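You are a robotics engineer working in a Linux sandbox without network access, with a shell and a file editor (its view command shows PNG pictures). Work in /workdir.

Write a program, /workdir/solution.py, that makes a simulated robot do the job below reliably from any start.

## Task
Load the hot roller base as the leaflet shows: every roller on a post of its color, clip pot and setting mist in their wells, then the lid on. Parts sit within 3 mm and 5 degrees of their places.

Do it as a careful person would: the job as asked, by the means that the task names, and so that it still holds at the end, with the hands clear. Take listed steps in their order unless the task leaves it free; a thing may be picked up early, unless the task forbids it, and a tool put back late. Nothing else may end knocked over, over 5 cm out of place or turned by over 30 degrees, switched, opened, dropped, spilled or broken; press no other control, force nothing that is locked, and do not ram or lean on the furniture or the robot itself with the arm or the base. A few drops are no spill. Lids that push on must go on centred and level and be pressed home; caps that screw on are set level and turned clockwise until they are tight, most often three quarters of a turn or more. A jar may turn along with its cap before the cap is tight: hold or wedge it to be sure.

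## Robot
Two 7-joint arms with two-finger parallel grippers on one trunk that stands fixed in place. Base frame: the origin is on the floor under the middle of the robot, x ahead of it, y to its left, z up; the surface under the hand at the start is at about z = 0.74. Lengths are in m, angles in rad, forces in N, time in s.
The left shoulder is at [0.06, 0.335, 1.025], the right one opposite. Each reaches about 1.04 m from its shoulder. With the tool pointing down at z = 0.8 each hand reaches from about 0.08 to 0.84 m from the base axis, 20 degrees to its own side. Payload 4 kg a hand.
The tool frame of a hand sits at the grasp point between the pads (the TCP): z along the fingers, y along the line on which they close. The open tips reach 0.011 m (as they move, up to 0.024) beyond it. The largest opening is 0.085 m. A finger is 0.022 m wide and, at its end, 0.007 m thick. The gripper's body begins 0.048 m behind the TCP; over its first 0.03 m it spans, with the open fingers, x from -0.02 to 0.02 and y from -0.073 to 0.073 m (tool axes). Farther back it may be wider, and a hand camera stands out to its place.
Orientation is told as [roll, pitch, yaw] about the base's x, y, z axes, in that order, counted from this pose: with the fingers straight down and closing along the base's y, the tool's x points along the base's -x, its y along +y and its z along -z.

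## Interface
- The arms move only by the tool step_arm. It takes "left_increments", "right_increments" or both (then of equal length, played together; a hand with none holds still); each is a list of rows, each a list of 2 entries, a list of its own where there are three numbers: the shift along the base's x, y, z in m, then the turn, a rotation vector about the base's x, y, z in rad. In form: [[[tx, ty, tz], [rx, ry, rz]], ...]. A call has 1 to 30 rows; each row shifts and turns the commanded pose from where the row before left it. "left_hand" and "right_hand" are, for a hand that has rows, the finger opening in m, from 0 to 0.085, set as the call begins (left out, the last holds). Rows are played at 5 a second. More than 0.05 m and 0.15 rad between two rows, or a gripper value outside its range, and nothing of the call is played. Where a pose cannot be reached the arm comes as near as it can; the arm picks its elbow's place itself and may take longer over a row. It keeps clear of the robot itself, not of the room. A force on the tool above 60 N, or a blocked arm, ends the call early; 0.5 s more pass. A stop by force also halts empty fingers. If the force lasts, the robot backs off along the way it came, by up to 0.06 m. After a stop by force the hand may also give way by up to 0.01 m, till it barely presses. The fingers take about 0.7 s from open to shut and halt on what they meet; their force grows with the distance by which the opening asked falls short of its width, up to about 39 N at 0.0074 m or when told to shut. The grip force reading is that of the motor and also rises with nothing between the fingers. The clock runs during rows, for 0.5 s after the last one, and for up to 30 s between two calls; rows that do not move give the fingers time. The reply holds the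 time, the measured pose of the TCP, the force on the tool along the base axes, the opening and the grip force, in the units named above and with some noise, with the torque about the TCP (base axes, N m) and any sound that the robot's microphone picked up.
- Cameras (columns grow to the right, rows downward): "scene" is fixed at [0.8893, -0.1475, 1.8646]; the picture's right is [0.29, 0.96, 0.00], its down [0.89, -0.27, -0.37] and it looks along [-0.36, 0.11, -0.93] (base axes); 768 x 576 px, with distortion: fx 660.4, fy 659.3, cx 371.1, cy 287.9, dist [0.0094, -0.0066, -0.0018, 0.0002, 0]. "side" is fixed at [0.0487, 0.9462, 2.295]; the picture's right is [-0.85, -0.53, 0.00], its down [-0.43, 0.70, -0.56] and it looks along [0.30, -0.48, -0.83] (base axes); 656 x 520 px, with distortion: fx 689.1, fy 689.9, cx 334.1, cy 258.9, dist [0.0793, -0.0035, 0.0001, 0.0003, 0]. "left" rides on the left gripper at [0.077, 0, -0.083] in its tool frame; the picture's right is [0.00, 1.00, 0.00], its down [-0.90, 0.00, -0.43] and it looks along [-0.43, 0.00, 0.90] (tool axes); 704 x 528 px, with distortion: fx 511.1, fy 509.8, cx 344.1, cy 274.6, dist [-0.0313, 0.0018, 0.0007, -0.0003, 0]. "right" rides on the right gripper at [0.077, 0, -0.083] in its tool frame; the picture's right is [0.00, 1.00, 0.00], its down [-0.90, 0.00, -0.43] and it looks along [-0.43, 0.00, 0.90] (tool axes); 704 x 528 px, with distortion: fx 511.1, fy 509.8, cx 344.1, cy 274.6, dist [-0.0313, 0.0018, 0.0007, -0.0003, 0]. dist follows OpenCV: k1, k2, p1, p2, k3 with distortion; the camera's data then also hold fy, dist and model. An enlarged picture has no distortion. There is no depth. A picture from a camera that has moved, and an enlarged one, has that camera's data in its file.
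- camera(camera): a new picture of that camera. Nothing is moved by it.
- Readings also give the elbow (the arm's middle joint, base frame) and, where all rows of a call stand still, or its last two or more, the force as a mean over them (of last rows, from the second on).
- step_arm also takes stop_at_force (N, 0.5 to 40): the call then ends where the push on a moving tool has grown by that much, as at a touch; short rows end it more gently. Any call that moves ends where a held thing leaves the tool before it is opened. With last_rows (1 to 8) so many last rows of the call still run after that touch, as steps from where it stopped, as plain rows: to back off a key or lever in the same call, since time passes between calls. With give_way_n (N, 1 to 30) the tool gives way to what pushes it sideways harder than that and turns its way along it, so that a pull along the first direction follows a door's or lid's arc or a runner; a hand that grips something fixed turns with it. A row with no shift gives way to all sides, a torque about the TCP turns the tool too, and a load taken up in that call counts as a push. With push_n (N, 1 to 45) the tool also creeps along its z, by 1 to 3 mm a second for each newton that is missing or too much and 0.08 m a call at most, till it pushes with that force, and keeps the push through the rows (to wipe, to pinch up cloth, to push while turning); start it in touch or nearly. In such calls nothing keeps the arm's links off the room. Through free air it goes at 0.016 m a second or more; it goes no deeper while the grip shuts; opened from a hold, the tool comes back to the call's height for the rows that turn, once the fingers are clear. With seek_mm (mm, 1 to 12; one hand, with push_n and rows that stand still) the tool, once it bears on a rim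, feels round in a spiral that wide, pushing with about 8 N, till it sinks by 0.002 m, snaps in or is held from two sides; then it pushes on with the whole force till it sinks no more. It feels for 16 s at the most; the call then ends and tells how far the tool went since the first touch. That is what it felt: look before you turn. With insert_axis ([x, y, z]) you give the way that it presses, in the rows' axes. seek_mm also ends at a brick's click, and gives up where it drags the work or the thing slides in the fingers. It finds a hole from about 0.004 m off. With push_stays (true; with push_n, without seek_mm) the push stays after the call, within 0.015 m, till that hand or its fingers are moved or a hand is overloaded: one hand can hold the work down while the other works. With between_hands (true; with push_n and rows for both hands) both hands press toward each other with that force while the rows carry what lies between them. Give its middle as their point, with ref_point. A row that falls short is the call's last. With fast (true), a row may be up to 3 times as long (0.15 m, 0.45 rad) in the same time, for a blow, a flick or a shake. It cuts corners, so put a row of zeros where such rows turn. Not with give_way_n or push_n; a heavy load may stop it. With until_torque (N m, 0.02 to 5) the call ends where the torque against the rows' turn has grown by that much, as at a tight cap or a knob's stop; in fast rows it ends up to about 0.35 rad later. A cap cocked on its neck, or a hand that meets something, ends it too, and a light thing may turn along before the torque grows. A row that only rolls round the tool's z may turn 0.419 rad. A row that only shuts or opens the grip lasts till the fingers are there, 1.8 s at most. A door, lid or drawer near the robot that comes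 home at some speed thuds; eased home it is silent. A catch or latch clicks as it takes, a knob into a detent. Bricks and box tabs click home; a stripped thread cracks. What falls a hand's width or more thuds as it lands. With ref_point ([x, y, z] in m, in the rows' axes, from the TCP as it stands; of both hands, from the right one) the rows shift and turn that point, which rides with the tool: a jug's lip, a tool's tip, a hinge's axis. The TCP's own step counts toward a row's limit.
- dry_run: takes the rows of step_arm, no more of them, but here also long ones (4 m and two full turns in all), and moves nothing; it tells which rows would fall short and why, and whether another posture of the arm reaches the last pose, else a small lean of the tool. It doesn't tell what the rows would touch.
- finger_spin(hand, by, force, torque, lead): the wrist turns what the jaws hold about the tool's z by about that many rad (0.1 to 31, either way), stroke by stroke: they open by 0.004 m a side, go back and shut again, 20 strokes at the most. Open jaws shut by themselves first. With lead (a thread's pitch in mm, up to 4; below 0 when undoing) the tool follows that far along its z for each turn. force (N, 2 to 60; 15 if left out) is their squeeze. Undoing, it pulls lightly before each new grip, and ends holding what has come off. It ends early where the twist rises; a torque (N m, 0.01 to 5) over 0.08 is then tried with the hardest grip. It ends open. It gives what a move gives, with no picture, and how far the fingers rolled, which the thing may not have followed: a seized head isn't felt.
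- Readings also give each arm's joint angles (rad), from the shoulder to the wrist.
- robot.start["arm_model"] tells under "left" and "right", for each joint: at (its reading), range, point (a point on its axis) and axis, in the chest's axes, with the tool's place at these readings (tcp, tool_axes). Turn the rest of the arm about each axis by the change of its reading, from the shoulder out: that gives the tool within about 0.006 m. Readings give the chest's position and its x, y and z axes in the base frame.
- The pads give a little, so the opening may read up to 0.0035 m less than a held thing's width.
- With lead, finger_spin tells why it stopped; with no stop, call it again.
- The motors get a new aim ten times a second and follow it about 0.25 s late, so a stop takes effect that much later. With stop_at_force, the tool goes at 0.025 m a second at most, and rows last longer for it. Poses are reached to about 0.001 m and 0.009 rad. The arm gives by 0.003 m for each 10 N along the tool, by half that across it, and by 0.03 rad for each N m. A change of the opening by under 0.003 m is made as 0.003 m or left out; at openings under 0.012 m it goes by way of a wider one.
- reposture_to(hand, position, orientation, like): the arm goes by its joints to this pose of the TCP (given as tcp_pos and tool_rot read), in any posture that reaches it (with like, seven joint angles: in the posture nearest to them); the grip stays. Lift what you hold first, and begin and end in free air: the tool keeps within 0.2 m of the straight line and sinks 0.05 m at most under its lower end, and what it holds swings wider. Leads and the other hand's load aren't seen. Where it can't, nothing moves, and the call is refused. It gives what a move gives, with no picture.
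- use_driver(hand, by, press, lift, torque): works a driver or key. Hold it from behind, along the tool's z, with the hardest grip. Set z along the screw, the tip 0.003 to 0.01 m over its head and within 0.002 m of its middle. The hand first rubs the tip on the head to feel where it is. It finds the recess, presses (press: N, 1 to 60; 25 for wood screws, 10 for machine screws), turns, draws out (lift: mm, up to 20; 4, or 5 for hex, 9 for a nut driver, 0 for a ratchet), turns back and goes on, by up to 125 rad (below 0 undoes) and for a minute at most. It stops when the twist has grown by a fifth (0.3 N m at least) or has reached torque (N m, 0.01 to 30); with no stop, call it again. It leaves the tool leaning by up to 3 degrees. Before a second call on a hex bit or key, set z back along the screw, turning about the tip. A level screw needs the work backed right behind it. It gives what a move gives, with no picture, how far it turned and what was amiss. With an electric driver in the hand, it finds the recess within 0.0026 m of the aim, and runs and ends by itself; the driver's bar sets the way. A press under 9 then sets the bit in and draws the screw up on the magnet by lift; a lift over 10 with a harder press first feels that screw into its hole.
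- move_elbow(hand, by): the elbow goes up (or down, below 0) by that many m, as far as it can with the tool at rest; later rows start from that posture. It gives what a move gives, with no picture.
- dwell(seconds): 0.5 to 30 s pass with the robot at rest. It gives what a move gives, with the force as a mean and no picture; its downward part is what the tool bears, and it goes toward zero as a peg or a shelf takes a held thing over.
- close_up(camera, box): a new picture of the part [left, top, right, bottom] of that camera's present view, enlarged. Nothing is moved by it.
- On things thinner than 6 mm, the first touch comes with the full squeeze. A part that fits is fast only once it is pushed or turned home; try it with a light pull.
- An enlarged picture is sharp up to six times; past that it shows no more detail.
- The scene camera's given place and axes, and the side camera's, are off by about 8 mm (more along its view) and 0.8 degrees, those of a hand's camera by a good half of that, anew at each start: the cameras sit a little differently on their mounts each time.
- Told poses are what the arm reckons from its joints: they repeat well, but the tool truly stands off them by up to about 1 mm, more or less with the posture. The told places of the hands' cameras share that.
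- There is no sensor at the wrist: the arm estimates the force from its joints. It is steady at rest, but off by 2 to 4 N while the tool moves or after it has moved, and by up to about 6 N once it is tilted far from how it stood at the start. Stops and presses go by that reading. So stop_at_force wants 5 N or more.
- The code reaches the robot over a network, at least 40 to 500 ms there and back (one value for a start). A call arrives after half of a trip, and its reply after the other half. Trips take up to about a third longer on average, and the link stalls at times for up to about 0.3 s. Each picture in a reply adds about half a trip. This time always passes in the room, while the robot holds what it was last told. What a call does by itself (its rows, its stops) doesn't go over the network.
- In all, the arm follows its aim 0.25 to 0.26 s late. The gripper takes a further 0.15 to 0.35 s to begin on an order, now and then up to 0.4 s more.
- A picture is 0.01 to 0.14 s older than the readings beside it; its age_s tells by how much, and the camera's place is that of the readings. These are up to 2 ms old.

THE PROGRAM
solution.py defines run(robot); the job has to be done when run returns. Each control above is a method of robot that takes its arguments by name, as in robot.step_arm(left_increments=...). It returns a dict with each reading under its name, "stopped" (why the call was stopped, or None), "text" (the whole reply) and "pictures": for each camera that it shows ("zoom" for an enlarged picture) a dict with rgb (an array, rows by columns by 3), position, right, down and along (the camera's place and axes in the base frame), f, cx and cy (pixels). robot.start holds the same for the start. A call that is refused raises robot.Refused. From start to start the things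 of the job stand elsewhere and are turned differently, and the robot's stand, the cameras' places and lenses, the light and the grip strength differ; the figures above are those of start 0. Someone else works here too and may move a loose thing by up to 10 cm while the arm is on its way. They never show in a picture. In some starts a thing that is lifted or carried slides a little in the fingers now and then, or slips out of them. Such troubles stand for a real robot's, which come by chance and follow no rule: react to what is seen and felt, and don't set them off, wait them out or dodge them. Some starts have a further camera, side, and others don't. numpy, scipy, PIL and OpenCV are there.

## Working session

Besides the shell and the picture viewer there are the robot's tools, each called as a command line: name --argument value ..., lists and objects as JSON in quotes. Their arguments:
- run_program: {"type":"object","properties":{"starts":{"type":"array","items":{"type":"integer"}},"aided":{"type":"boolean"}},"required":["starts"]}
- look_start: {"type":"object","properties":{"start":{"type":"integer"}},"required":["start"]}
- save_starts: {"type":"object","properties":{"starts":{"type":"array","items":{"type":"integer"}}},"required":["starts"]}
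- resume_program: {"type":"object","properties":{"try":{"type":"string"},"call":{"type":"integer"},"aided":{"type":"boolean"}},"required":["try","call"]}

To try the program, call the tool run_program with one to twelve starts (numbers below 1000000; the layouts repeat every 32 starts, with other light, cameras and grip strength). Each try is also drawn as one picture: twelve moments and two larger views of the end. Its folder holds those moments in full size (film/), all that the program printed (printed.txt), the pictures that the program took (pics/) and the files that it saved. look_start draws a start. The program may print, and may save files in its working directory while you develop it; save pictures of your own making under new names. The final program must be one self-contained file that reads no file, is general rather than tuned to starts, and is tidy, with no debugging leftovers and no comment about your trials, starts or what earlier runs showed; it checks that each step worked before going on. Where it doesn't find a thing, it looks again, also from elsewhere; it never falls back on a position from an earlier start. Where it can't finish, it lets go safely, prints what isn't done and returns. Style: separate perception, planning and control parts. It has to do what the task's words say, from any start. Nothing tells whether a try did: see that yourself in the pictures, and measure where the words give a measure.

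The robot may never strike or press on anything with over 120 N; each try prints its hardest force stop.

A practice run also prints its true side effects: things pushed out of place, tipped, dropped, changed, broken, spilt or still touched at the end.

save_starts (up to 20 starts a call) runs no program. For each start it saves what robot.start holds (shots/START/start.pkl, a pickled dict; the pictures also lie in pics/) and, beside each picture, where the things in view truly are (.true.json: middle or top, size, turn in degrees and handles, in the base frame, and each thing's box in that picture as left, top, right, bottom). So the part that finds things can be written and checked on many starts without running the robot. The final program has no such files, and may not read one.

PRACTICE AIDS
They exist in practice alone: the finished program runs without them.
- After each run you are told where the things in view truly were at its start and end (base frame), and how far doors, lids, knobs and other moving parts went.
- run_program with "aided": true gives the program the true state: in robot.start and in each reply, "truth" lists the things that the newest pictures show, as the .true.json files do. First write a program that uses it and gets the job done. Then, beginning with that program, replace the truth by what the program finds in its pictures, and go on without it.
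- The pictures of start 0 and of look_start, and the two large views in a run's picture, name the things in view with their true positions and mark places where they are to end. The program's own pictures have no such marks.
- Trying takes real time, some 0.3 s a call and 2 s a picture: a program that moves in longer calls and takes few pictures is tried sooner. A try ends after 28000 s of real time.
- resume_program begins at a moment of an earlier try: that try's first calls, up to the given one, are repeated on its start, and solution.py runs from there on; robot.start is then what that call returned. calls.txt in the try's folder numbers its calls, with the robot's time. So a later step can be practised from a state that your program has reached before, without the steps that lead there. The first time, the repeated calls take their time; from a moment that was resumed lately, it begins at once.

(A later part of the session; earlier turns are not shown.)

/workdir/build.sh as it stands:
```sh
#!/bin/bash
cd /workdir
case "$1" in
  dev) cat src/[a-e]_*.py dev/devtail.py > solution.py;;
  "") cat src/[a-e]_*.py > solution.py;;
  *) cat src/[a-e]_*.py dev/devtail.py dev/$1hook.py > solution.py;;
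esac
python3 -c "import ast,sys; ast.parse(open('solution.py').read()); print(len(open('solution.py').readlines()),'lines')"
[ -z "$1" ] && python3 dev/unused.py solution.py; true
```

```bash
cd /workdir && cat src/c_planning.py
```

```text
# ======================================================================================
# Planning
# ======================================================================================

UPPER_ARM, FOREARM, WRIST_BACK = 0.4208, 0.3143, 0.3095
WRIST_RANGE = (0.30, 0.712)                 # from the shoulder
WRIST_AHEAD, WRIST_ACROSS = 0.11, 0.62      # of the shoulder
WRIST_ENDS = np.array([2.85, 1.97, 2.9])
HEADING_RANGE = deg(115)
TILT_RANGE = deg([-35, 78])
PLUMB_TILT = deg(25)        # the hand's camera then looks straight down
ROW_SHIFT, ROW_TURN = 0.04, 0.13
ROOM_TO_TAKE, ROOM_TO_LEAVE = 0.013, 0.008
AMPLE_CLEARANCE = 0.007
TALLEST = DECK_HEIGHT + LARGE.height
HEADROOM = 0.022
SWING_HEIGHT = 0.26         # over the table, for moves by the joints, whose way is only roughly known
APPROACH = 0.03


class Reach:
    """Which tool poses an arm can take, and how it gets from one to the next."""

    def __init__(self, shoulder):
        self.shoulder = shoulder
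        self.side = np.sign(shoulder[1])

    def bearing(self, point):
        return np.arctan2(point[1] - self.shoulder[1], point[0] - self.shoulder[0])

    def headings(self, point, step=deg(5)):
        return self.bearing(point) + np.arange(-HEADING_RANGE, HEADING_RANGE + step / 2, step)

    def angles(self, tool):
        """Heading, tilt and roll, with the heading within half a turn of the arm's own direction."""
        heading, tilt, roll = tool_angles(tool.R)
        return np.array([wrap(heading, self.bearing(tool.p)), tilt, roll])

    def twist(self, tool):
        return abs(self.angles(tool)[0] - self.bearing(tool.p))

    def wrist(self, tool):
        return tool.p - WRIST_BACK * tool.axis - self.shoulder

    def posture(self, tool):
        """The joint angles that take the tool to a pose with the elbow up and the wrist least twisted."""
        x, y, z = self.wrist(tool)
        square = x * x + y * y + z * z - UPPER_ARM ** 2 - FOREARM ** 2
        bend = np.arccos(np.clip(square / (2 * UPPER_ARM * FOREARM), -1, 1))
        slope = np.arctan2(np.hypot(x, y), z) - np.arctan2(np.sin(bend), UPPER_ARM / FOREARM + np.cos(bend))
        bearing = np.arctan2(y, x)
        hand = turn([0, -slope - bend, 0]) @ turn(-UP * bearing) @ tool.R * [-1, -1, 1]
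        roll, spin = np.arctan2(hand[1, 2], hand[0, 2]), np.arctan2(hand[2, 1], -hand[2, 0])
        flex = np.arccos(np.clip(hand[2, 2], -1, 1))
        if abs(roll) + abs(spin) > np.pi:
            roll, flex, spin = wrap(roll + np.pi), -flex, wrap(spin + np.pi)
        return np.array([-self.side * bearing, slope, 0.0, bend, self.side * roll, flex, self.side * spin])

    def allows(self, tool, lift=0.0):
        """Whether the arm reaches a pose, and the one this much higher, clear of the trunk and the other arm."""
        for pose in (tool, tool.shifted(UP * lift)):
            wrist = self.wrist(pose)
            if (not WRIST_RANGE[0] <= np.linalg.norm(wrist) <= WRIST_RANGE[1] or wrist[0] < WRIST_AHEAD
                    or self.side * wrist[1] < -WRIST_ACROSS or np.any(np.abs(self.posture(pose)[4:]) > WRIST_ENDS)):
                return False
        return True

    def strain(self, tool):
        """How near a pose takes the arm to its limits: 0 with every joint mid-way, 1 at a limit."""
        stretch = np.interp(np.linalg.norm(self.wrist(tool)), WRIST_RANGE, [-1, 1])
        return max(abs(stretch), *np.abs(self.posture(tool)[4:]) / WRIST_ENDS)

    def nearest(self, tool, slack=0.0):
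        """The pose itself, or the nearest one at its height that the arm reaches."""
        wrist = self.wrist(tool)
        length = np.clip(np.linalg.norm(wrist), WRIST_RANGE[0] - slack, WRIST_RANGE[1] + slack)
        level = wrist * [1, 1, 0]
        return tool.shifted(unit(level) * np.sqrt(max(length ** 2 - wrist[2] ** 2, 0.01)) - level)

    def over(self, tool, height):
        """A pose at this height over a pose, leaning back no more than the wrist can bend up there."""
        heading, tilt, roll = tool_angles(tool.R)
        for lean in np.arange(tilt, max(tilt, PLUMB_TILT) + 0.01, deg(5)):
            pose = self.nearest(Pose([*tool.p[:2], height], tool_axes(heading, lean, roll)))
            if self.posture(pose)[5] < WRIST_ENDS[1] - 0.05:
                break
        return pose

    def is_plain(self, tool):
        """Whether a pose is one of those between which straight moves keep the joints off their ends."""
        return self.twist(tool) < HEADING_RANGE + 0.1 and deg(-2) < self.angles(tool)[1] < deg(48)

    def goes_straight(self, start, goal):
        return (self.is_plain(start) and self.is_plain(goal)
                and abs(self.angles(goal)[0] - self.angles(start)[0]) < deg(170))

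    def path(self, start, goal, step=ROW_SHIFT):
        """Poses a row apart along the straight way to the goal, bent where that is out of reach."""
        angles = tool_angles(start.R)
        change = wrap(tool_angles(goal.R) - angles)
        count = int(max(1, np.ceil(np.linalg.norm(goal.p - start.p) / step),
                        np.ceil(np.linalg.norm(change) / ROW_TURN)))
        while True:
            line = [Pose(start.p + share * (goal.p - start.p), tool_axes(*(angles + share * change)))
                    for share in np.arange(1, count) / count]
            poses = [self.nearest(pose, 0.01) for pose in line] + [goal]
            if count > 200 or all(np.linalg.norm(a.p - b.p) < 0.048 and a.angle_to(b) < 0.145
                                  for a, b in zip([start] + poses, poses)):
                return poses
            count += 1 + count // 5


# ---- looking --------------------------------------------------------------------------

def looking_at(target, distance, heading, tilt):
    axes = tool_axes(heading, tilt)
    return Pose(target - axes @ CAMERA_IN_TOOL.apply([0, 0, distance]), axes)


def plan_look(reach, target, distance, heading=None):
    """A pose from which the camera sees the target, from as straight above as the arm reaches."""
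    heading = reach.bearing(target) if heading is None else heading
    poses = [looking_at(target, distance, heading, tilt) for tilt in deg([25, 32, 18, 39, 46])]
    return next((pose for pose in poses if reach.allows(pose)), reach.nearest(poses[-1]))


def plan_calibration(reach, target, count=5):
    """Poses that look at the target from directions as unlike as the arm reaches."""
    poses = [looking_at(target, 0.31, reach.bearing(target) + heading, tilt)
             for heading in deg([-60, -40, -20, 0, 20, 40, 60]) for tilt in deg([5, 15, 25, 35, 45, 55, 65])]
    poses = [pose for pose in poses if reach.allows(pose) and pose.p[2] > target[2] + 0.13]
    least_tilt = min(reach.angles(pose)[1] for pose in poses)
    poses = [pose for pose in poses if reach.angles(pose)[1] < least_tilt + deg(45)]
    chosen = [min(poses, key=lambda pose: reach.angles(pose)[0] + 3 * reach.angles(pose)[1])]
    while len(chosen) < count:
        chosen.append(max(poses, key=lambda pose: min(pose.angle_to(other) for other in chosen)))
    return sorted(chosen, key=lambda pose: reach.angles(pose)[0])


def plan_views(reach, scene, target, distance, count=3):
    """Poses that look at the target from places as far apart as the arm reaches."""
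    poses = [looking_at(target, distance + farther, reach.bearing(target) + heading, tilt)
             for heading in deg([0, -30, 30, -60, 60, -90, 90]) for tilt in deg([-8, 5, 25, 42, 57])
             for farther in (0, 0.04)]
    poses = [pose for pose in poses if reach.allows(pose) and pose.p[0] < scene.back
             and pose.p[2] > scene.table + TALLEST + HEADROOM + 0.03]
    if len(poses) < count:
        return []
    eyes = np.array([unit(pose.apply(CAMERA_IN_TOOL.p) - target) for pose in poses])
    apart = np.linalg.norm(eyes[:, None] - eyes, axis=-1)
    chosen = list(np.unravel_index(apart.argmax(), apart.shape))
    while len(chosen) < count:
        chosen.append(apart[chosen].min(0).argmax())
    return sorted((poses[index] for index in chosen), key=lambda pose: reach.angles(pose)[0])


def plan_room_views(reach, table):
    """Poses that look back at the near side of the table."""
    return [reach.nearest(looking_at(np.array([0.41, reach.side * y, table]), 0.44, 0.0, deg(10))) for y in (0.36, 0.0)]


def search_places(reach, level):
    """Points that together cover the table as far as an arm sees it, its own side first."""
    return [np.array([x, reach.side * y, level]) for x, y in
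            ((0.54, 0.36), (0.74, 0.33), (0.60, 0.10), (0.62, 0.58), (0.40, 0.15), (0.42, 0.55),
             (0.80, 0.10), (0.52, -0.10))]


def parking(reach, table):
    place = np.array([0.46, reach.side * 0.60, table + SWING_HEIGHT])
    return Pose(place, tool_axes(reach.bearing(place), PLUMB_TILT))


# ---- room for the hand ----------------------------------------------------------------

def box_points(low, high, spacing=0.009):
    axes = [np.linspace(a, b, 2 + int((b - a) / spacing)) for a, b in zip(low, high)]
    grid = np.stack(np.meshgrid(*axes), -1).reshape(-1, 3)
    return grid[np.any(np.isclose(grid, low) | np.isclose(grid, high), 1)]


PALM_POINTS = np.vstack([box_points((-0.02, -0.04, -0.075), (0.02, 0.04, -0.048)),
                         box_points((-0.056, -0.04, -0.125), (0.06, 0.04, -0.074), 0.014),
                         box_points((0.06, -0.025, -0.125), (0.102, 0.025, -0.070), 0.014),
                         *(column(0.056, z, z - 0.02) for z in np.arange(-0.14, -0.35, -0.04))])


@lru_cache
def hand_points(opening):
    slabs = finger_slabs(opening)
    layers = np.vstack([np.linspace(a, b, 1 + int((a[3] - b[3]) / 0.006), endpoint=False)
                        for a, b in zip(slabs, slabs[1:])] + [slabs[-1:]])
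    fingers = [[share * half, side * y, z] for half, inner, outer, z in layers
               for share in (-1, -0.35, 0.35, 1) for y in (inner, outer) for side in (1, -1)]
    return np.vstack([fingers, PALM_POINTS])


class Obstacles:
    """All that stands on the table, as upright columns and blocks."""

    def __init__(self, scene, without=None):
        columns = scene.base_columns()
        if isinstance(without, Slot):
            columns = columns[np.linalg.norm(columns[:, :2] - scene.base.apply(without.mouth)[:2], axis=1) > 0.01]
        self.columns = np.vstack([columns, scene.loose_columns(without), scene.clutter])
        self.blocks = [(scene.base, DECK_HALF), (scene.base.shifted(-UP * DECK_STEP), BASE_HALF)]
        if scene.lid is not None:
            self.blocks += [(scene.lid, HANDLE_HALF), (scene.lid.shifted(-UP * HANDLE_HEIGHT), LID_HALF)]
        self.table = scene.table

    def clearance(self, points, enough=0.02):
        """How far these points stay from everything, when they come straight down."""
        points = points[points[:, 2] < self.table + TALLEST + enough]
        if len(points) == 0:
            return enough
        low, high = points.min(0) - 0.03 - enough, points.max(0) + 0.03 + enough
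        columns = self.columns[np.all((self.columns[:, :2] > low[:2]) & (self.columns[:, :2] < high[:2]), 1)]
        aside = np.hypot(points[:, :1] - columns[:, 0], points[:, 1:2] - columns[:, 1]) - columns[:, 3]
        gaps = [np.maximum(aside, points[:, 2:] - columns[:, 2]).min(initial=enough)]
        for pose, half in self.blocks:
            local = pose.local(points)
            gaps.append(np.maximum((np.abs(local[:, :2]) - half).max(1), local[:, 2]).min())
        return min(gaps)


# ---- taking and placing round parts ---------------------------------------------------

@dataclass
class Plan:
    tool: Pose
    clearance: float
    merit: float
    width: float = None     # of what the fingers close on


def usual_hold(kind, tilt):
    """An upright part in the frame of a tool that holds it at this tilt."""
    return Pose(-UP * kind.grip, tool_axes(0, tilt)).inverse()


def standing_tilt(hold):
    """The tool's tilt at which a held part is upright."""
    return np.arctan2(hold.axis[0], -hold.axis[2])


def upright_tool(hold, top, heading):
    """The tool pose that stands a held part upright with its top at this point."""
    axes = tool_axes(heading, standing_tilt(hold), -np.arcsin(hold.axis[1]))
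    return Pose(top - axes @ hold.p, axes)


def carrying_height(table, kind):
    """Where the top of a carried part has to be for its foot to pass over everything."""
    return table + TALLEST + HEADROOM + kind.height


def plan_upright(reach, obstacles, kind, hold, top, room, avoid=()):
    """The best heading at which to take or leave an upright part; None if none is in reach."""
    points = hand_points(2 * kind.radius + room)
    lift = carrying_height(obstacles.table, kind) - top[2]
    plans = []
    for heading in reach.headings(top):
        tool = upright_tool(hold, top, heading)
        if reach.allows(tool, lift):
            clearance = obstacles.clearance(tool.apply(points))
            tried = sum(abs(wrap(heading - other)) < deg(30) for other in avoid)
            merit = min(clearance, AMPLE_CLEARANCE) - 0.0012 * abs(heading - reach.bearing(top)) - 0.004 * tried
            plans.append(Plan(tool, clearance, merit))
    return max(plans, key=lambda plan: plan.merit, default=None)


def plan_fetch(reach, scene, thing, slot, avoid=()):
    """How to take an upright part so that it can also be put into the slot."""
    kind, plans = thing.kind, []
    around_thing, around_slot = Obstacles(scene, thing), Obstacles(scene, slot)
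    for tilt in deg([25, 18, 32, 10, 38, 2, 44]):
        hold = usual_hold(kind, tilt)
        take = plan_upright(reach, around_thing, kind, hold, thing.pose.p, ROOM_TO_TAKE, avoid)
        leave = take and plan_upright(reach, around_slot, kind, hold, scene.base.apply(slot.seat), ROOM_TO_LEAVE)
        if leave:
            plans.append(Plan(take.tool, min(take.clearance, leave.clearance),
                              min(take.merit, leave.merit) - 0.005 * abs(tilt - PLUMB_TILT)))
            if plans[-1].clearance > 0.7 * AMPLE_CLEARANCE and not avoid:
                break
    return max(plans, key=lambda plan: plan.merit, default=None)


# ---- standing a fallen part up again --------------------------------------------------

def can_tilt(tilt):
    return TILT_RANGE[0] - 0.02 < tilt < TILT_RANGE[1]


def can_stand(hold):
    """Whether the hand can stand a part up without taking a new grip."""
    return abs(hold.axis[1]) < 0.5 and can_tilt(standing_tilt(hold))


def way_out(tool):
    """The steepest way up that leaves a part midway between the open pads."""
    return unit(UP - tool.R[2, 1] * tool.R[:, 1])


def grasps_of(thing, floor):
    """Tool poses that close across a part or on its ends, each with the width and the length of contact."""
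    kind, pose = thing.kind, thing.pose
    ways = [(closing, 2 * kind.radius, np.linspace(kind.cap + 0.01, kind.height - 0.012, 3))
            for closing in spokes(32) @ pose.R.T]
    ways += [(side * pose.axis, kind.height, [kind.height / 2]) for side in (1, -1)]
    core = pose.apply(-np.outer(np.arange(kind.cap + 0.002, kind.height - 0.001, 0.002), UP))
    for closing, width, depths in ways:
        if abs(closing[2]) > np.sin(deg(24)):
            continue
        tip, points = finger_reach(width), hand_points(width + 0.004)
        for tilt in deg(np.arange(-35, 66, 5)):
            axes = tool_axes(np.arctan2(closing[0], -closing[1]), tilt, -np.arcsin(closing[2]))
            lowest = (points @ axes[2]).min()
            for depth in depths:
                tool = Pose(pose.apply(-UP * depth) - (tip - 0.012) * axes[:, 2], axes)
                tool = tool.shifted(way_out(tool) * max(floor + 0.002 - tool.p[2] - lowest, 0) / way_out(tool)[2])
                x, _, z = tool.local(core).T
                contact = 0.002 * np.sum((np.abs(x) < 0.011) & (z < tip - 0.003) & (z > tip - 0.035))
                if contact > 0.011 and tool.local(part_hull(kind, pose))[:, 2].min() > -0.044:
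                    yield tool, width, contact


def set_down_poses(reach, load, spots):
    """Tool poses that put a load on one of the spots: upright if the grip allows it, else lying."""
    hold, upright = load.hold, can_stand(load.hold)
    if abs(hold.axis[1]) > 0.5:
        tilts, hand = [PLUMB_TILT, 0.0], hand_points(FULL_OPENING)
    else:
        tilts = [tilt for tilt in wrap(standing_tilt(hold) - deg([0] if upright else [90, -90])) if can_tilt(tilt)]
        hand = hand_points(2 * load.kind.radius + ROOM_TO_TAKE)
    for tilt, heading in product(tilts, deg(np.arange(0, 360, 12))):
        tool = upright_tool(hold, np.zeros(3), heading) if upright else Pose([0, 0, 0], tool_axes(heading, tilt))
        hull = load.hull(tool)
        drop = max(hull[:, 2].min() - tool.apply(hand)[:, 2].min(), 0)
        if drop <= (0 if upright else 0.012):
            tool = tool.shifted([*-hull.mean(0)[:2], drop - hull[:, 2].min()])
            for placed in (tool.shifted(spot) for spot in spots):
                if reach.allows(placed, 0.16):
                    yield placed, np.vstack([placed.apply(hand), load.hull(placed)])


def next_grasps(kind, pose):
    """About how the hand takes a lying part in order to stand it up, should it turn a little meanwhile."""
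    heading = np.arctan2(pose.axis[1], pose.axis[0])
    return [Pose(pose.apply(-UP * kind.height / 3) + UP * 0.01, tool_axes(heading + more, deg(-25)))
            for more in deg([0, -15, 15])]


def plan_set_down(reach, scene, load, spots):
    """How to put a part on one of the spots: upright, or else lying so that the next grip can stand it up."""
    obstacles, kind = Obstacles(scene), load.kind
    options = sorted(set_down_poses(reach, load, spots), key=lambda option: reach.strain(option[0]))
    plans = []
    for tool, points in options:
        if not can_stand(load.hold):
            grasps = next_grasps(kind, tool @ load.hold)
            if not all(reach.allows(grasp, 0.16) for grasp in grasps):
                continue
            points = np.vstack([points, grasps[0].apply(hand_points(2 * kind.radius + ROOM_TO_TAKE))])
        clearance = obstacles.clearance(points)
        if clearance > 0.004 and scene.before_leaflet(points):
            plans.append(Plan(tool, clearance, clearance))
            if clearance > 0.015:
                break
    return max(plans, key=lambda plan: plan.merit, default=None)


def choose_spots(reaches, scene, kind, bare, count=20):
    """Of the bare spots, a spread of those that have room round them and from which a part can go on to the base."""
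    obstacles, slot = Obstacles(scene), scene.next_slot(kind)
    rooms = [(obstacles.clearance(spot[None], 0.1), spot) for spot in bare
             if 0.39 < spot[0] < scene.back - 0.05 and abs(spot[1]) < 0.52]
    spread, spots = [], []
    for room, spot in sorted(rooms, key=lambda item: -item[0]):
        if room > 0.04 and len(spots) < count and all(np.linalg.norm(spot - other) > 0.04 for other in spread):
            spread.append(spot)
            standing = Thing(kind, Pose(spot + UP * kind.height))
            if slot is None or any(plan_fetch(reach, replace(scene, things=[]), standing, slot) for reach in reaches):
                spots.append(spot)
    return spots


def plan_rescue(reach, scene, thing, spots, avoid, least_clearance):
    """How to take a fallen part so that it can be put down on one of the spots; None if there is no way."""
    obstacles, floor, plans = Obstacles(scene, thing), scene.floor(thing.middle), []
    rear = part_hull(thing.kind, thing.pose)[:, 0].max() + 0.01
    for tool, width, contact in grasps_of(thing, floor):
        points = tool.apply(hand_points(width + ROOM_TO_LEAVE))
        if not (reach.allows(tool, 0.16) and scene.before_leaflet(points, rear)):
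            continue
        points[:, 2] = np.maximum(points[:, 2], floor + AMPLE_CLEARANCE)
        clearance = min(obstacles.clearance(points + way_out(tool) * back) for back in (0, APPROACH))
        hold = tool.inverse() @ thing.pose
        _, tilt, roll = tool_angles(tool.R)
        effort = abs(tilt) + 2 * abs(roll) + (abs(standing_tilt(hold)) * 1.2 if can_stand(hold) else 3.0)
        tried = sum(tool.angle_to(other) < deg(20) and np.linalg.norm(tool.p - other.p) < 0.012 for other in avoid)
        merit = min(clearance, AMPLE_CLEARANCE) + 0.1 * min(contact, 0.022) - 0.003 * effort - 0.005 * tried
        plans.append(Plan(tool, clearance, merit - 0.02 * hold.p @ hold.axis, width))
    failed = []
    for plan in sorted((plan for plan in plans if plan.clearance > least_clearance), key=lambda plan: -plan.merit):
        load = Load(thing.kind, plan.tool.inverse() @ thing.pose, thing.pose)
        if not any(load.hold.axis @ axis > np.cos(deg(8)) for axis in failed):
            if plan_set_down(reach, scene.without(thing), load, spots):
                return plan
            failed.append(load.hold.axis)
    return None


# ---- the lid --------------------------------------------------------------------------

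def lid_places(base):
    """The lid fits either way round."""
    return [base @ LID_ON_BASE @ Pose.level([0, 0, 0], yaw) for yaw in (0, np.pi)]


def lid_lift(table, lid):
    return table + TALLEST + HEADROOM + LID_HEIGHT - lid.p[2]


def lid_grip(quarter_turns, tilt):
    """A tool on the lid's handle, in the lid's frame, and the handle's width between its pads."""
    axes = tool_axes(quarter_turns * np.pi / 2, tilt)
    width = 2 * HANDLE_HALF[1 - quarter_turns % 2]
    tip = finger_reach(width)
    depth = tip * np.cos(tilt) + 0.011 * abs(np.sin(tilt))
    return Pose(-(tip - 0.008) * axes[:, 2] * [1, 1, 0] + UP * (depth - HANDLE_HEIGHT + 0.002), axes), width


def plan_lid_place(reach, scene, grip):
    """Of the lid's places, the one that this grip reaches best, or None."""
    places = [place for place in lid_places(scene.base) if reach.twist(place @ grip) <= HEADING_RANGE
              and reach.allows(place @ grip, lid_lift(scene.table, place))]
    return min(places, key=lambda place: reach.twist(place @ grip), default=None)


def plan_lid(reach, scene):
    """A grip that reaches the lid both where it is and on the base, with its width, or None."""
    options = []
    for quarter_turns in range(4):
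        for tilt in deg(np.arange(-15, 50, 5)):
            grip, width = lid_grip(quarter_turns, tilt)
            tool = scene.lid @ grip
            if (reach.twist(tool) <= HEADING_RANGE and reach.allows(tool, lid_lift(scene.table, scene.lid))
                    and plan_lid_place(reach, scene, grip)):
                cost = abs(tilt - deg(20)) + 0.6 * (quarter_turns % 2) + 0.1 * reach.twist(tool)
                options.append((cost, grip, width))
    return min(options, key=lambda option: option[0])[1:] if options else None


def lid_is_home(base, lid):
    local = (base @ LID_ON_BASE).inverse() @ lid
    return (np.linalg.norm(local.p[:2]) < 0.0027 and local.p[2] < 0.003
            and abs(wrap(local.yaw, 0, np.pi)) < deg(2) and local.lean < deg(1.5))
```

```bash
cd /workdir && sed -i 's/and local.lean < deg(1.5))/and local.lean < deg(2.5))/' src/c_planning.py && ./build.sh && tail -15 solution.py && grep -n "truth\|open(\|imwrite\|pickle" solution.py; cp solution.py /tmp/solution_v1.py; md5sum solution.py
```

```text
2374 lines
        self.lid_is_on = True


def run(robot):
    job = Job(robot)
    try:
        job.run()
    except Stuck as reason:
        print(f"Giving up: {reason}.")
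    job.free_hand()
    try:
        job.park()
    except Setback as setback:
        print(f"Parking: {setback}.")
    print("Not done: " + ", ".join(job.left_to_do()) if job.left_to_do() else "The base is loaded and the lid is on.")
8b0011e0ddfcf5e4a0b4a9af869a6ed1  solution.py
```

run_program --starts '[16,17,18,19,20]' --aided false

```text
start 16: the program ran to its end; ended at 639 s after 409 calls; force stops 0; side effects: none; picture: runs/021_start16/film.png
truly, at the start (base frame, m): hot roller base middle [0.61, -0.005, 0.787], turned -161.0 degrees; large hot roller middle [0.687, 0.336, 0.775], turned -90.0 degrees; large hot roller middle [0.57, 0.475, 0.771], turned -131.0 degrees; large hot roller middle [0.613, 0.221, 0.771], turned 174.0 degrees; large hot roller middle [0.553, 0.331, 0.771], turned 26.0 degrees; medium hot roller middle [0.73, 0.432, 0.775], turned -19.0 degrees; medium hot roller middle [0.533, 0.254, 0.771], turned -29.0 degrees; medium hot roller middle [0.687, 0.269, 0.775], turned 115.0 degrees; medium hot roller middle [0.639, 0.399, 0.775], turned 79.0 degrees; small hot roller middle [0.627, 0.336, 0.775], turned -90.0 degrees; small hot roller middle [0.801, 0.258, 0.775], turned -59.0 degrees; small hot roller middle [0.556, 0.402, 0.771], turned -90.0 degrees; small hot roller middle [0.779, 0.33, 0.775], turned 20.0 degrees; clip pot middle [0.817, 0.439, 0.768], turned 51.0 degrees; setting mist middle [0.837, 0.357, 0.78], turned -164.0 degrees; roller set lid middle [0.66, -0.404, 0.794], turned 174.0 degrees
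truly, at the end (base frame, m): hot roller base middle [0.61, -0.005, 0.787], turned -161.0 degrees; large hot roller middle [0.734, -0.02, 0.817], turned -115.0 degrees; large hot roller middle [0.628, -0.057, 0.817], turned -168.0 degrees; large hot roller middle [0.681, -0.039, 0.817], turned 174.0 degrees; large hot roller middle [0.576, -0.075, 0.817], turned 13.0 degrees; medium hot roller middle [0.664, 0.013, 0.817], turned -55.0 degrees; medium hot roller middle [0.558, -0.023, 0.817], turned -75.0 degrees; medium hot roller middle [0.717, 0.031, 0.817], turned 87.0 degrees; medium hot roller middle [0.611, -0.005, 0.817], turned 55.0 degrees; small hot roller middle [0.699, 0.083, 0.817], turned -117.0 degrees; small hot roller middle [0.593, 0.047, 0.817], turned -81.0 degrees; small hot roller middle [0.646, 0.065, 0.817], turned -128.0 degrees; small hot roller middle [0.539, 0.029, 0.817], turned -13.0 degrees; clip pot middle [0.514, -0.074, 0.798], turned 32.0 degrees; setting mist middle [0.492, -0.006, 0.81], turned 163.0 degrees; roller set lid middle [0.611, -0.003, 0.828], turned -161.0 degrees
The base is loaded and the lid is on.

start 17: the program ran to its end; ended at 614 s after 407 calls; force stops 0; side effects: none; picture: runs/021_start17/film.png
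truly, at the start (base frame, m): hot roller base middle [0.62, 0.072, 0.787], turned -89.0 degrees; large hot roller middle [0.637, 0.386, 0.775], turned -90.0 degrees; large hot roller middle [0.577, 0.444, 0.775], turned -90.0 degrees; large hot roller middle [0.794, 0.267, 0.771], turned 75.0 degrees; large hot roller middle [0.487, 0.508, 0.771], turned 141.0 degrees; medium hot roller middle [0.763, 0.468, 0.775], turned 148.0 degrees; medium hot roller middle [0.481, 0.315, 0.771], turned -99.0 degrees; medium hot roller middle [0.498, 0.38, 0.771], turned 106.0 degrees; medium hot roller middle [0.559, 0.336, 0.775], turned -69.0 degrees; small hot roller middle [0.577, 0.386, 0.775], turned -90.0 degrees; small hot roller middle [0.721, 0.394, 0.775], turned 59.0 degrees; small hot roller middle [0.613, 0.508, 0.775], turned 120.0 degrees; small hot roller middle [0.728, 0.305, 0.775], turned -36.0 degrees; clip pot middle [0.668, 0.327, 0.768], turned 0.0 degrees; setting mist middle [0.792, 0.521, 0.78], turned -5.0 degrees; roller set lid middle [0.583, -0.28, 0.794], turned -107.0 degrees
truly, at the end (base frame, m): hot roller base middle [0.62, 0.072, 0.787], turned -89.0 degrees; large hot roller middle [0.675, 0.073, 0.817], turned -124.0 degrees; large hot roller middle [0.674, 0.129, 0.817], turned 176.0 degrees; large hot roller middle [0.672, 0.186, 0.817], turned 27.0 degrees; large hot roller middle [0.676, 0.017, 0.817], turned 92.0 degrees; medium hot roller middle [0.622, 0.016, 0.817], turned 107.0 degrees; medium hot roller middle [0.62, 0.072, 0.817], turned -117.0 degrees; medium hot roller middle [0.617, 0.185, 0.817], turned 96.0 degrees; medium hot roller middle [0.619, 0.128, 0.817], turned -124.0 degrees; small hot roller middle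 [0.562, 0.183, 0.817], turned -114.0 degrees; small hot roller middle [0.564, 0.127, 0.817], turned 30.0 degrees; small hot roller middle [0.566, 0.015, 0.817], turned 71.0 degrees; small hot roller middle [0.565, 0.071, 0.817], turned -62.0 degrees; clip pot middle [0.657, -0.04, 0.798], turned -91.0 degrees; setting mist middle [0.587, -0.042, 0.81], turned -105.0 degrees; roller set lid middle [0.619, 0.072, 0.828], turned -88.0 degrees
The base is loaded and the lid is on.

start 18: the program ran to its end; ended at 603 s after 396 calls; force stops 0; side effects: none; picture: runs/021_start18/film.png
truly, at the start (base frame, m): hot roller base middle [0.599, -0.063, 0.787], turned 84.0 degrees; large hot roller middle [0.508, 0.254, 0.771], turned 69.0 degrees; large hot roller middle [0.577, 0.394, 0.775], turned -90.0 degrees; large hot roller middle [0.679, 0.443, 0.775], turned 83.0 degrees; large hot roller middle [0.501, 0.323, 0.771], turned 50.0 degrees; medium hot roller middle [0.792, 0.211, 0.771], turned 106.0 degrees; medium hot roller middle [0.633, 0.333, 0.775], turned -134.0 degrees; medium hot roller middle [0.603, 0.467, 0.775], turned -8.0 degrees; medium hot roller middle [0.502, 0.395, 0.771], turned 47.0 degrees; small hot roller middle [0.636, 0.389, 0.775], turned -55.0 degrees; small hot roller middle [0.751, 0.47, 0.775], turned -38.0 degrees; small hot roller middle [0.481, 0.461, 0.771], turned 89.0 degrees; small hot roller middle [0.608, 0.215, 0.771], turned 142.0 degrees; clip pot middle [0.763, 0.415, 0.768], turned -90.0 degrees; setting mist middle [0.748, 0.35, 0.78], turned 93.0 degrees; roller set lid middle [0.668, -0.407, 0.794], turned 177.0 degrees
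truly, at the end (base frame, m): hot roller base middle [0.599, -0.063, 0.787], turned 84.0 degrees; large hot roller middle [0.544, -0.057, 0.817], turned 0.0 degrees; large hot roller middle [0.538, -0.113, 0.817], turned -154.0 degrees; large hot roller middle [0.55, -0.002, 0.817], turned 40.0 degrees; large hot roller middle [0.532, -0.169, 0.817], turned -5.0 degrees; medium hot roller middle [0.587, -0.175, 0.817], turned 67.0 degrees; medium hot roller middle [0.599, -0.063, 0.817], turned -135.0 degrees; medium hot roller middle [0.605, -0.008, 0.817], turned -33.0 degrees; medium hot roller middle [0.593, -0.119, 0.817], turned 34.0 degrees; small hot roller middle [0.659, -0.013, 0.817], turned -91.0 degrees; small hot roller middle [0.642, -0.18, 0.817], turned -105.0 degrees; small hot roller middle [0.648, -0.125, 0.817], turned 70.0 degrees; small hot roller middle [0.654, -0.069, 0.817], turned 105.0 degrees; clip pot middle [0.577, 0.054, 0.798], turned 165.0 degrees; setting mist middle [0.647, 0.046, 0.81], turned 30.0 degrees; roller set lid middle [0.6, -0.061, 0.828], turned -96.0 degrees
The base is loaded and the lid is on.

start 19: the program ran to its end; ended at 681 s after 414 calls; force stops 0; side effects: none; picture: runs/021_start19/film.png
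truly, at the start (base frame, m): hot roller base middle [0.537, 0.105, 0.787], turned -11.0 degrees; large hot roller middle [0.538, 0.515, 0.775], turned 40.0 degrees; large hot roller middle [0.527, 0.444, 0.775], turned -90.0 degrees; large hot roller middle [0.647, 0.328, 0.775], turned -90.0 degrees; large hot roller middle [0.454, 0.389, 0.771], turned 174.0 degrees; medium hot roller middle [0.724, 0.494, 0.775], turned -51.0 degrees; medium hot roller middle [0.549, 0.317, 0.775], turned -81.0 degrees; medium hot roller middle [0.454, 0.454, 0.771], turned -18.0 degrees; medium hot roller middle [0.448, 0.324, 0.771], turned -57.0 degrees; small hot roller middle [0.527, 0.386, 0.775], turned -90.0 degrees; small hot roller middle [0.536, 0.259, 0.771], turned -87.0 degrees; small hot roller middle [0.587, 0.444, 0.775], turned -90.0 degrees; small hot roller middle [0.688, 0.524, 0.775], turned -169.0 degrees; clip pot middle [0.719, 0.427, 0.768], turned -13.0 degrees; setting mist middle [0.646, 0.379, 0.78], turned -80.0 degrees; roller set lid middle [0.532, -0.304, 0.794], turned -19.0 degrees
truly, at the end (base frame, m): hot roller base middle [0.537, 0.105, 0.787], turned -11.0 degrees; large hot roller middle [0.603, 0.148, 0.817], turned -9.0 degrees; large hot roller middle [0.548, 0.158, 0.817], turned -155.0 degrees; large hot roller middle [0.493, 0.17, 0.817], turned -164.0 degrees; large hot roller middle [0.438, 0.18, 0.817], turned 97.0 degrees; medium hot roller middle [0.537, 0.104, 0.817], turned 34.0 degrees; medium hot roller middle [0.427, 0.126, 0.817], turned -118.0 degrees; medium hot roller middle [0.593, 0.094, 0.817], turned -125.0 degrees; medium hot roller middle [0.483, 0.115, 0.817], turned -157.0 degrees; small hot roller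 middle [0.417, 0.071, 0.817], turned -165.0 degrees; small hot roller middle [0.472, 0.061, 0.817], turned -137.0 degrees; small hot roller middle [0.527, 0.05, 0.817], turned -168.0 degrees; small hot roller middle [0.582, 0.039, 0.817], turned 126.0 degrees; clip pot middle [0.655, 0.117, 0.798], turned -41.0 degrees; setting mist middle [0.641, 0.047, 0.81], turned -111.0 degrees; roller set lid middle [0.538, 0.106, 0.828], turned -11.0 degrees
The base is loaded and the lid is on.

start 20: the program ran to its end; ended at 748 s after 431 calls; force stops 0; side effects: none; picture: runs/021_start20/film.png
truly, at the start (base frame, m): hot roller base middle [0.646, 0.008, 0.787], turned -96.0 degrees; large hot roller middle [0.492, 0.402, 0.771], turned 38.0 degrees; large hot roller middle [0.636, 0.462, 0.775], turned -38.0 degrees; large hot roller middle [0.758, 0.271, 0.775], turned -174.0 degrees; large hot roller middle [0.486, 0.481, 0.771], turned -70.0 degrees; medium hot roller middle [0.708, 0.339, 0.775], turned 175.0 degrees; medium hot roller middle [0.503, 0.273, 0.771], turned 173.0 degrees; medium hot roller middle [0.475, 0.331, 0.771], turned -69.0 degrees; medium hot roller middle [0.637, 0.278, 0.775], turned -90.0 degrees; small hot roller middle [0.556, 0.324, 0.775], turned 50.0 degrees; small hot roller middle [0.68, 0.388, 0.775], turned -38.0 degrees; small hot roller middle [0.623, 0.357, 0.775], turned -150.0 degrees; small hot roller middle [0.577, 0.22, 0.771], turned 56.0 degrees; clip pot middle [0.763, 0.454, 0.768], turned -97.0 degrees; setting mist middle [0.76, 0.21, 0.776], turned -162.0 degrees; roller set lid middle [0.626, -0.342, 0.794], turned 88.0 degrees
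truly, at the end (base frame, m): hot roller base middle [0.646, 0.008, 0.787], turned -96.0 degrees; large hot roller middle [0.695, -0.053, 0.817], turned -42.0 degrees; large hot roller middle [0.712, 0.114, 0.817], turned -69.0 degrees; large hot roller middle [0.7, 0.003, 0.817], turned 148.0 degrees; large hot roller middle [0.706, 0.058, 0.817], turned -136.0 degrees; medium hot roller middle [0.651, 0.063, 0.817], turned -169.0 degrees; medium hot roller middle [0.646, 0.008, 0.817], turned -168.0 degrees; medium hot roller middle [0.64, -0.048, 0.817], turned -127.0 degrees; medium hot roller middle [0.657, 0.119, 0.817], turned -103.0 degrees; small hot roller middle [0.585, -0.041, 0.817], turned -5.0 degrees; small hot roller middle [0.603, 0.125, 0.817], turned -63.0 degrees; small hot roller middle [0.59, 0.014, 0.817], turned 152.0 degrees; small hot roller middle [0.597, 0.069, 0.817], turned 62.0 degrees; clip pot middle [0.668, -0.107, 0.798], turned 177.0 degrees; setting mist middle [0.598, -0.101, 0.81], turned 118.0 degrees; roller set lid middle [0.644, 0.009, 0.828], turned 84.0 degrees
the clip pot: it slipped out of the fingers; trying again
The base is loaded and the lid is on.
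```

```bash
cd /workdir && ls runs/021_start16 runs/021_start20 | head -40; cat runs/021_start20/printed.txt; tail -30 runs/021_start16/calls.txt | cut -c1-220; ls dev
```

```text
runs/021_start16:
calls.txt
film
film.png
pics
printed.txt
solution.py

runs/021_start20:
calls.txt
film
film.png
pics
printed.txt
solution.py
the clip pot: it slipped out of the fingers; trying again
The base is loaded and the lid is on.
380 577.2 s step_arm
381 579.3 s step_arm
382 581.6 s step_arm
383 583.8 s step_arm
384 587.1 s step_arm
385 587.3 s camera
386 587.7 s camera
387 590.9 s step_arm
388 592.0 s step_arm
389 593.1 s step_arm
390 593.4 s camera
391 595.5 s step_arm
392 596.7 s step_arm
393 597.8 s step_arm
394 598.9 s step_arm
395 600.7 s step_arm
396 601.8 s step_arm
397 604.2 s step_arm
398 605.9 s step_arm
399 607.3 s step_arm
400 613.0 s reposture_to
401 614.8 s step_arm
402 615.0 s camera
403 622.0 s reposture_to
404 623.1 s step_arm
405 623.3 s camera
406 630.2 s reposture_to
407 631.4 s step_arm
408 631.6 s camera
409 638.6 s reposture_to
b1.py
b2.py
b3.py
b4.py
b5.py
ba.py
c1.py
cam0.py
cols.py
devtail.py
drophook.py
ed.py
ev.sh
fitbase.py
h1.py
h2.py
h3.py
h4.py
h5.py
h6.py
io_.py
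l1.py
lg.sh
lib.py
lidhook.py
m0.npy
m1.png
m2.png
m2.py
m3.png
meas.py
mini.py
mklid.py
mont.py
p1.py
panel.py
prof.py
r1.py
r2.py
rect.py
rect2.py
s1.py
s2.py
s3.py
show.py
swinghook.py
t.png
t1.py
t2.png
t2.py
t3.py
t4.py
t5.py
t6.py
t7.py
t8.py
tile.py
unused.py
w1.py
w2.py
w3.py
w4.py
z.py
```

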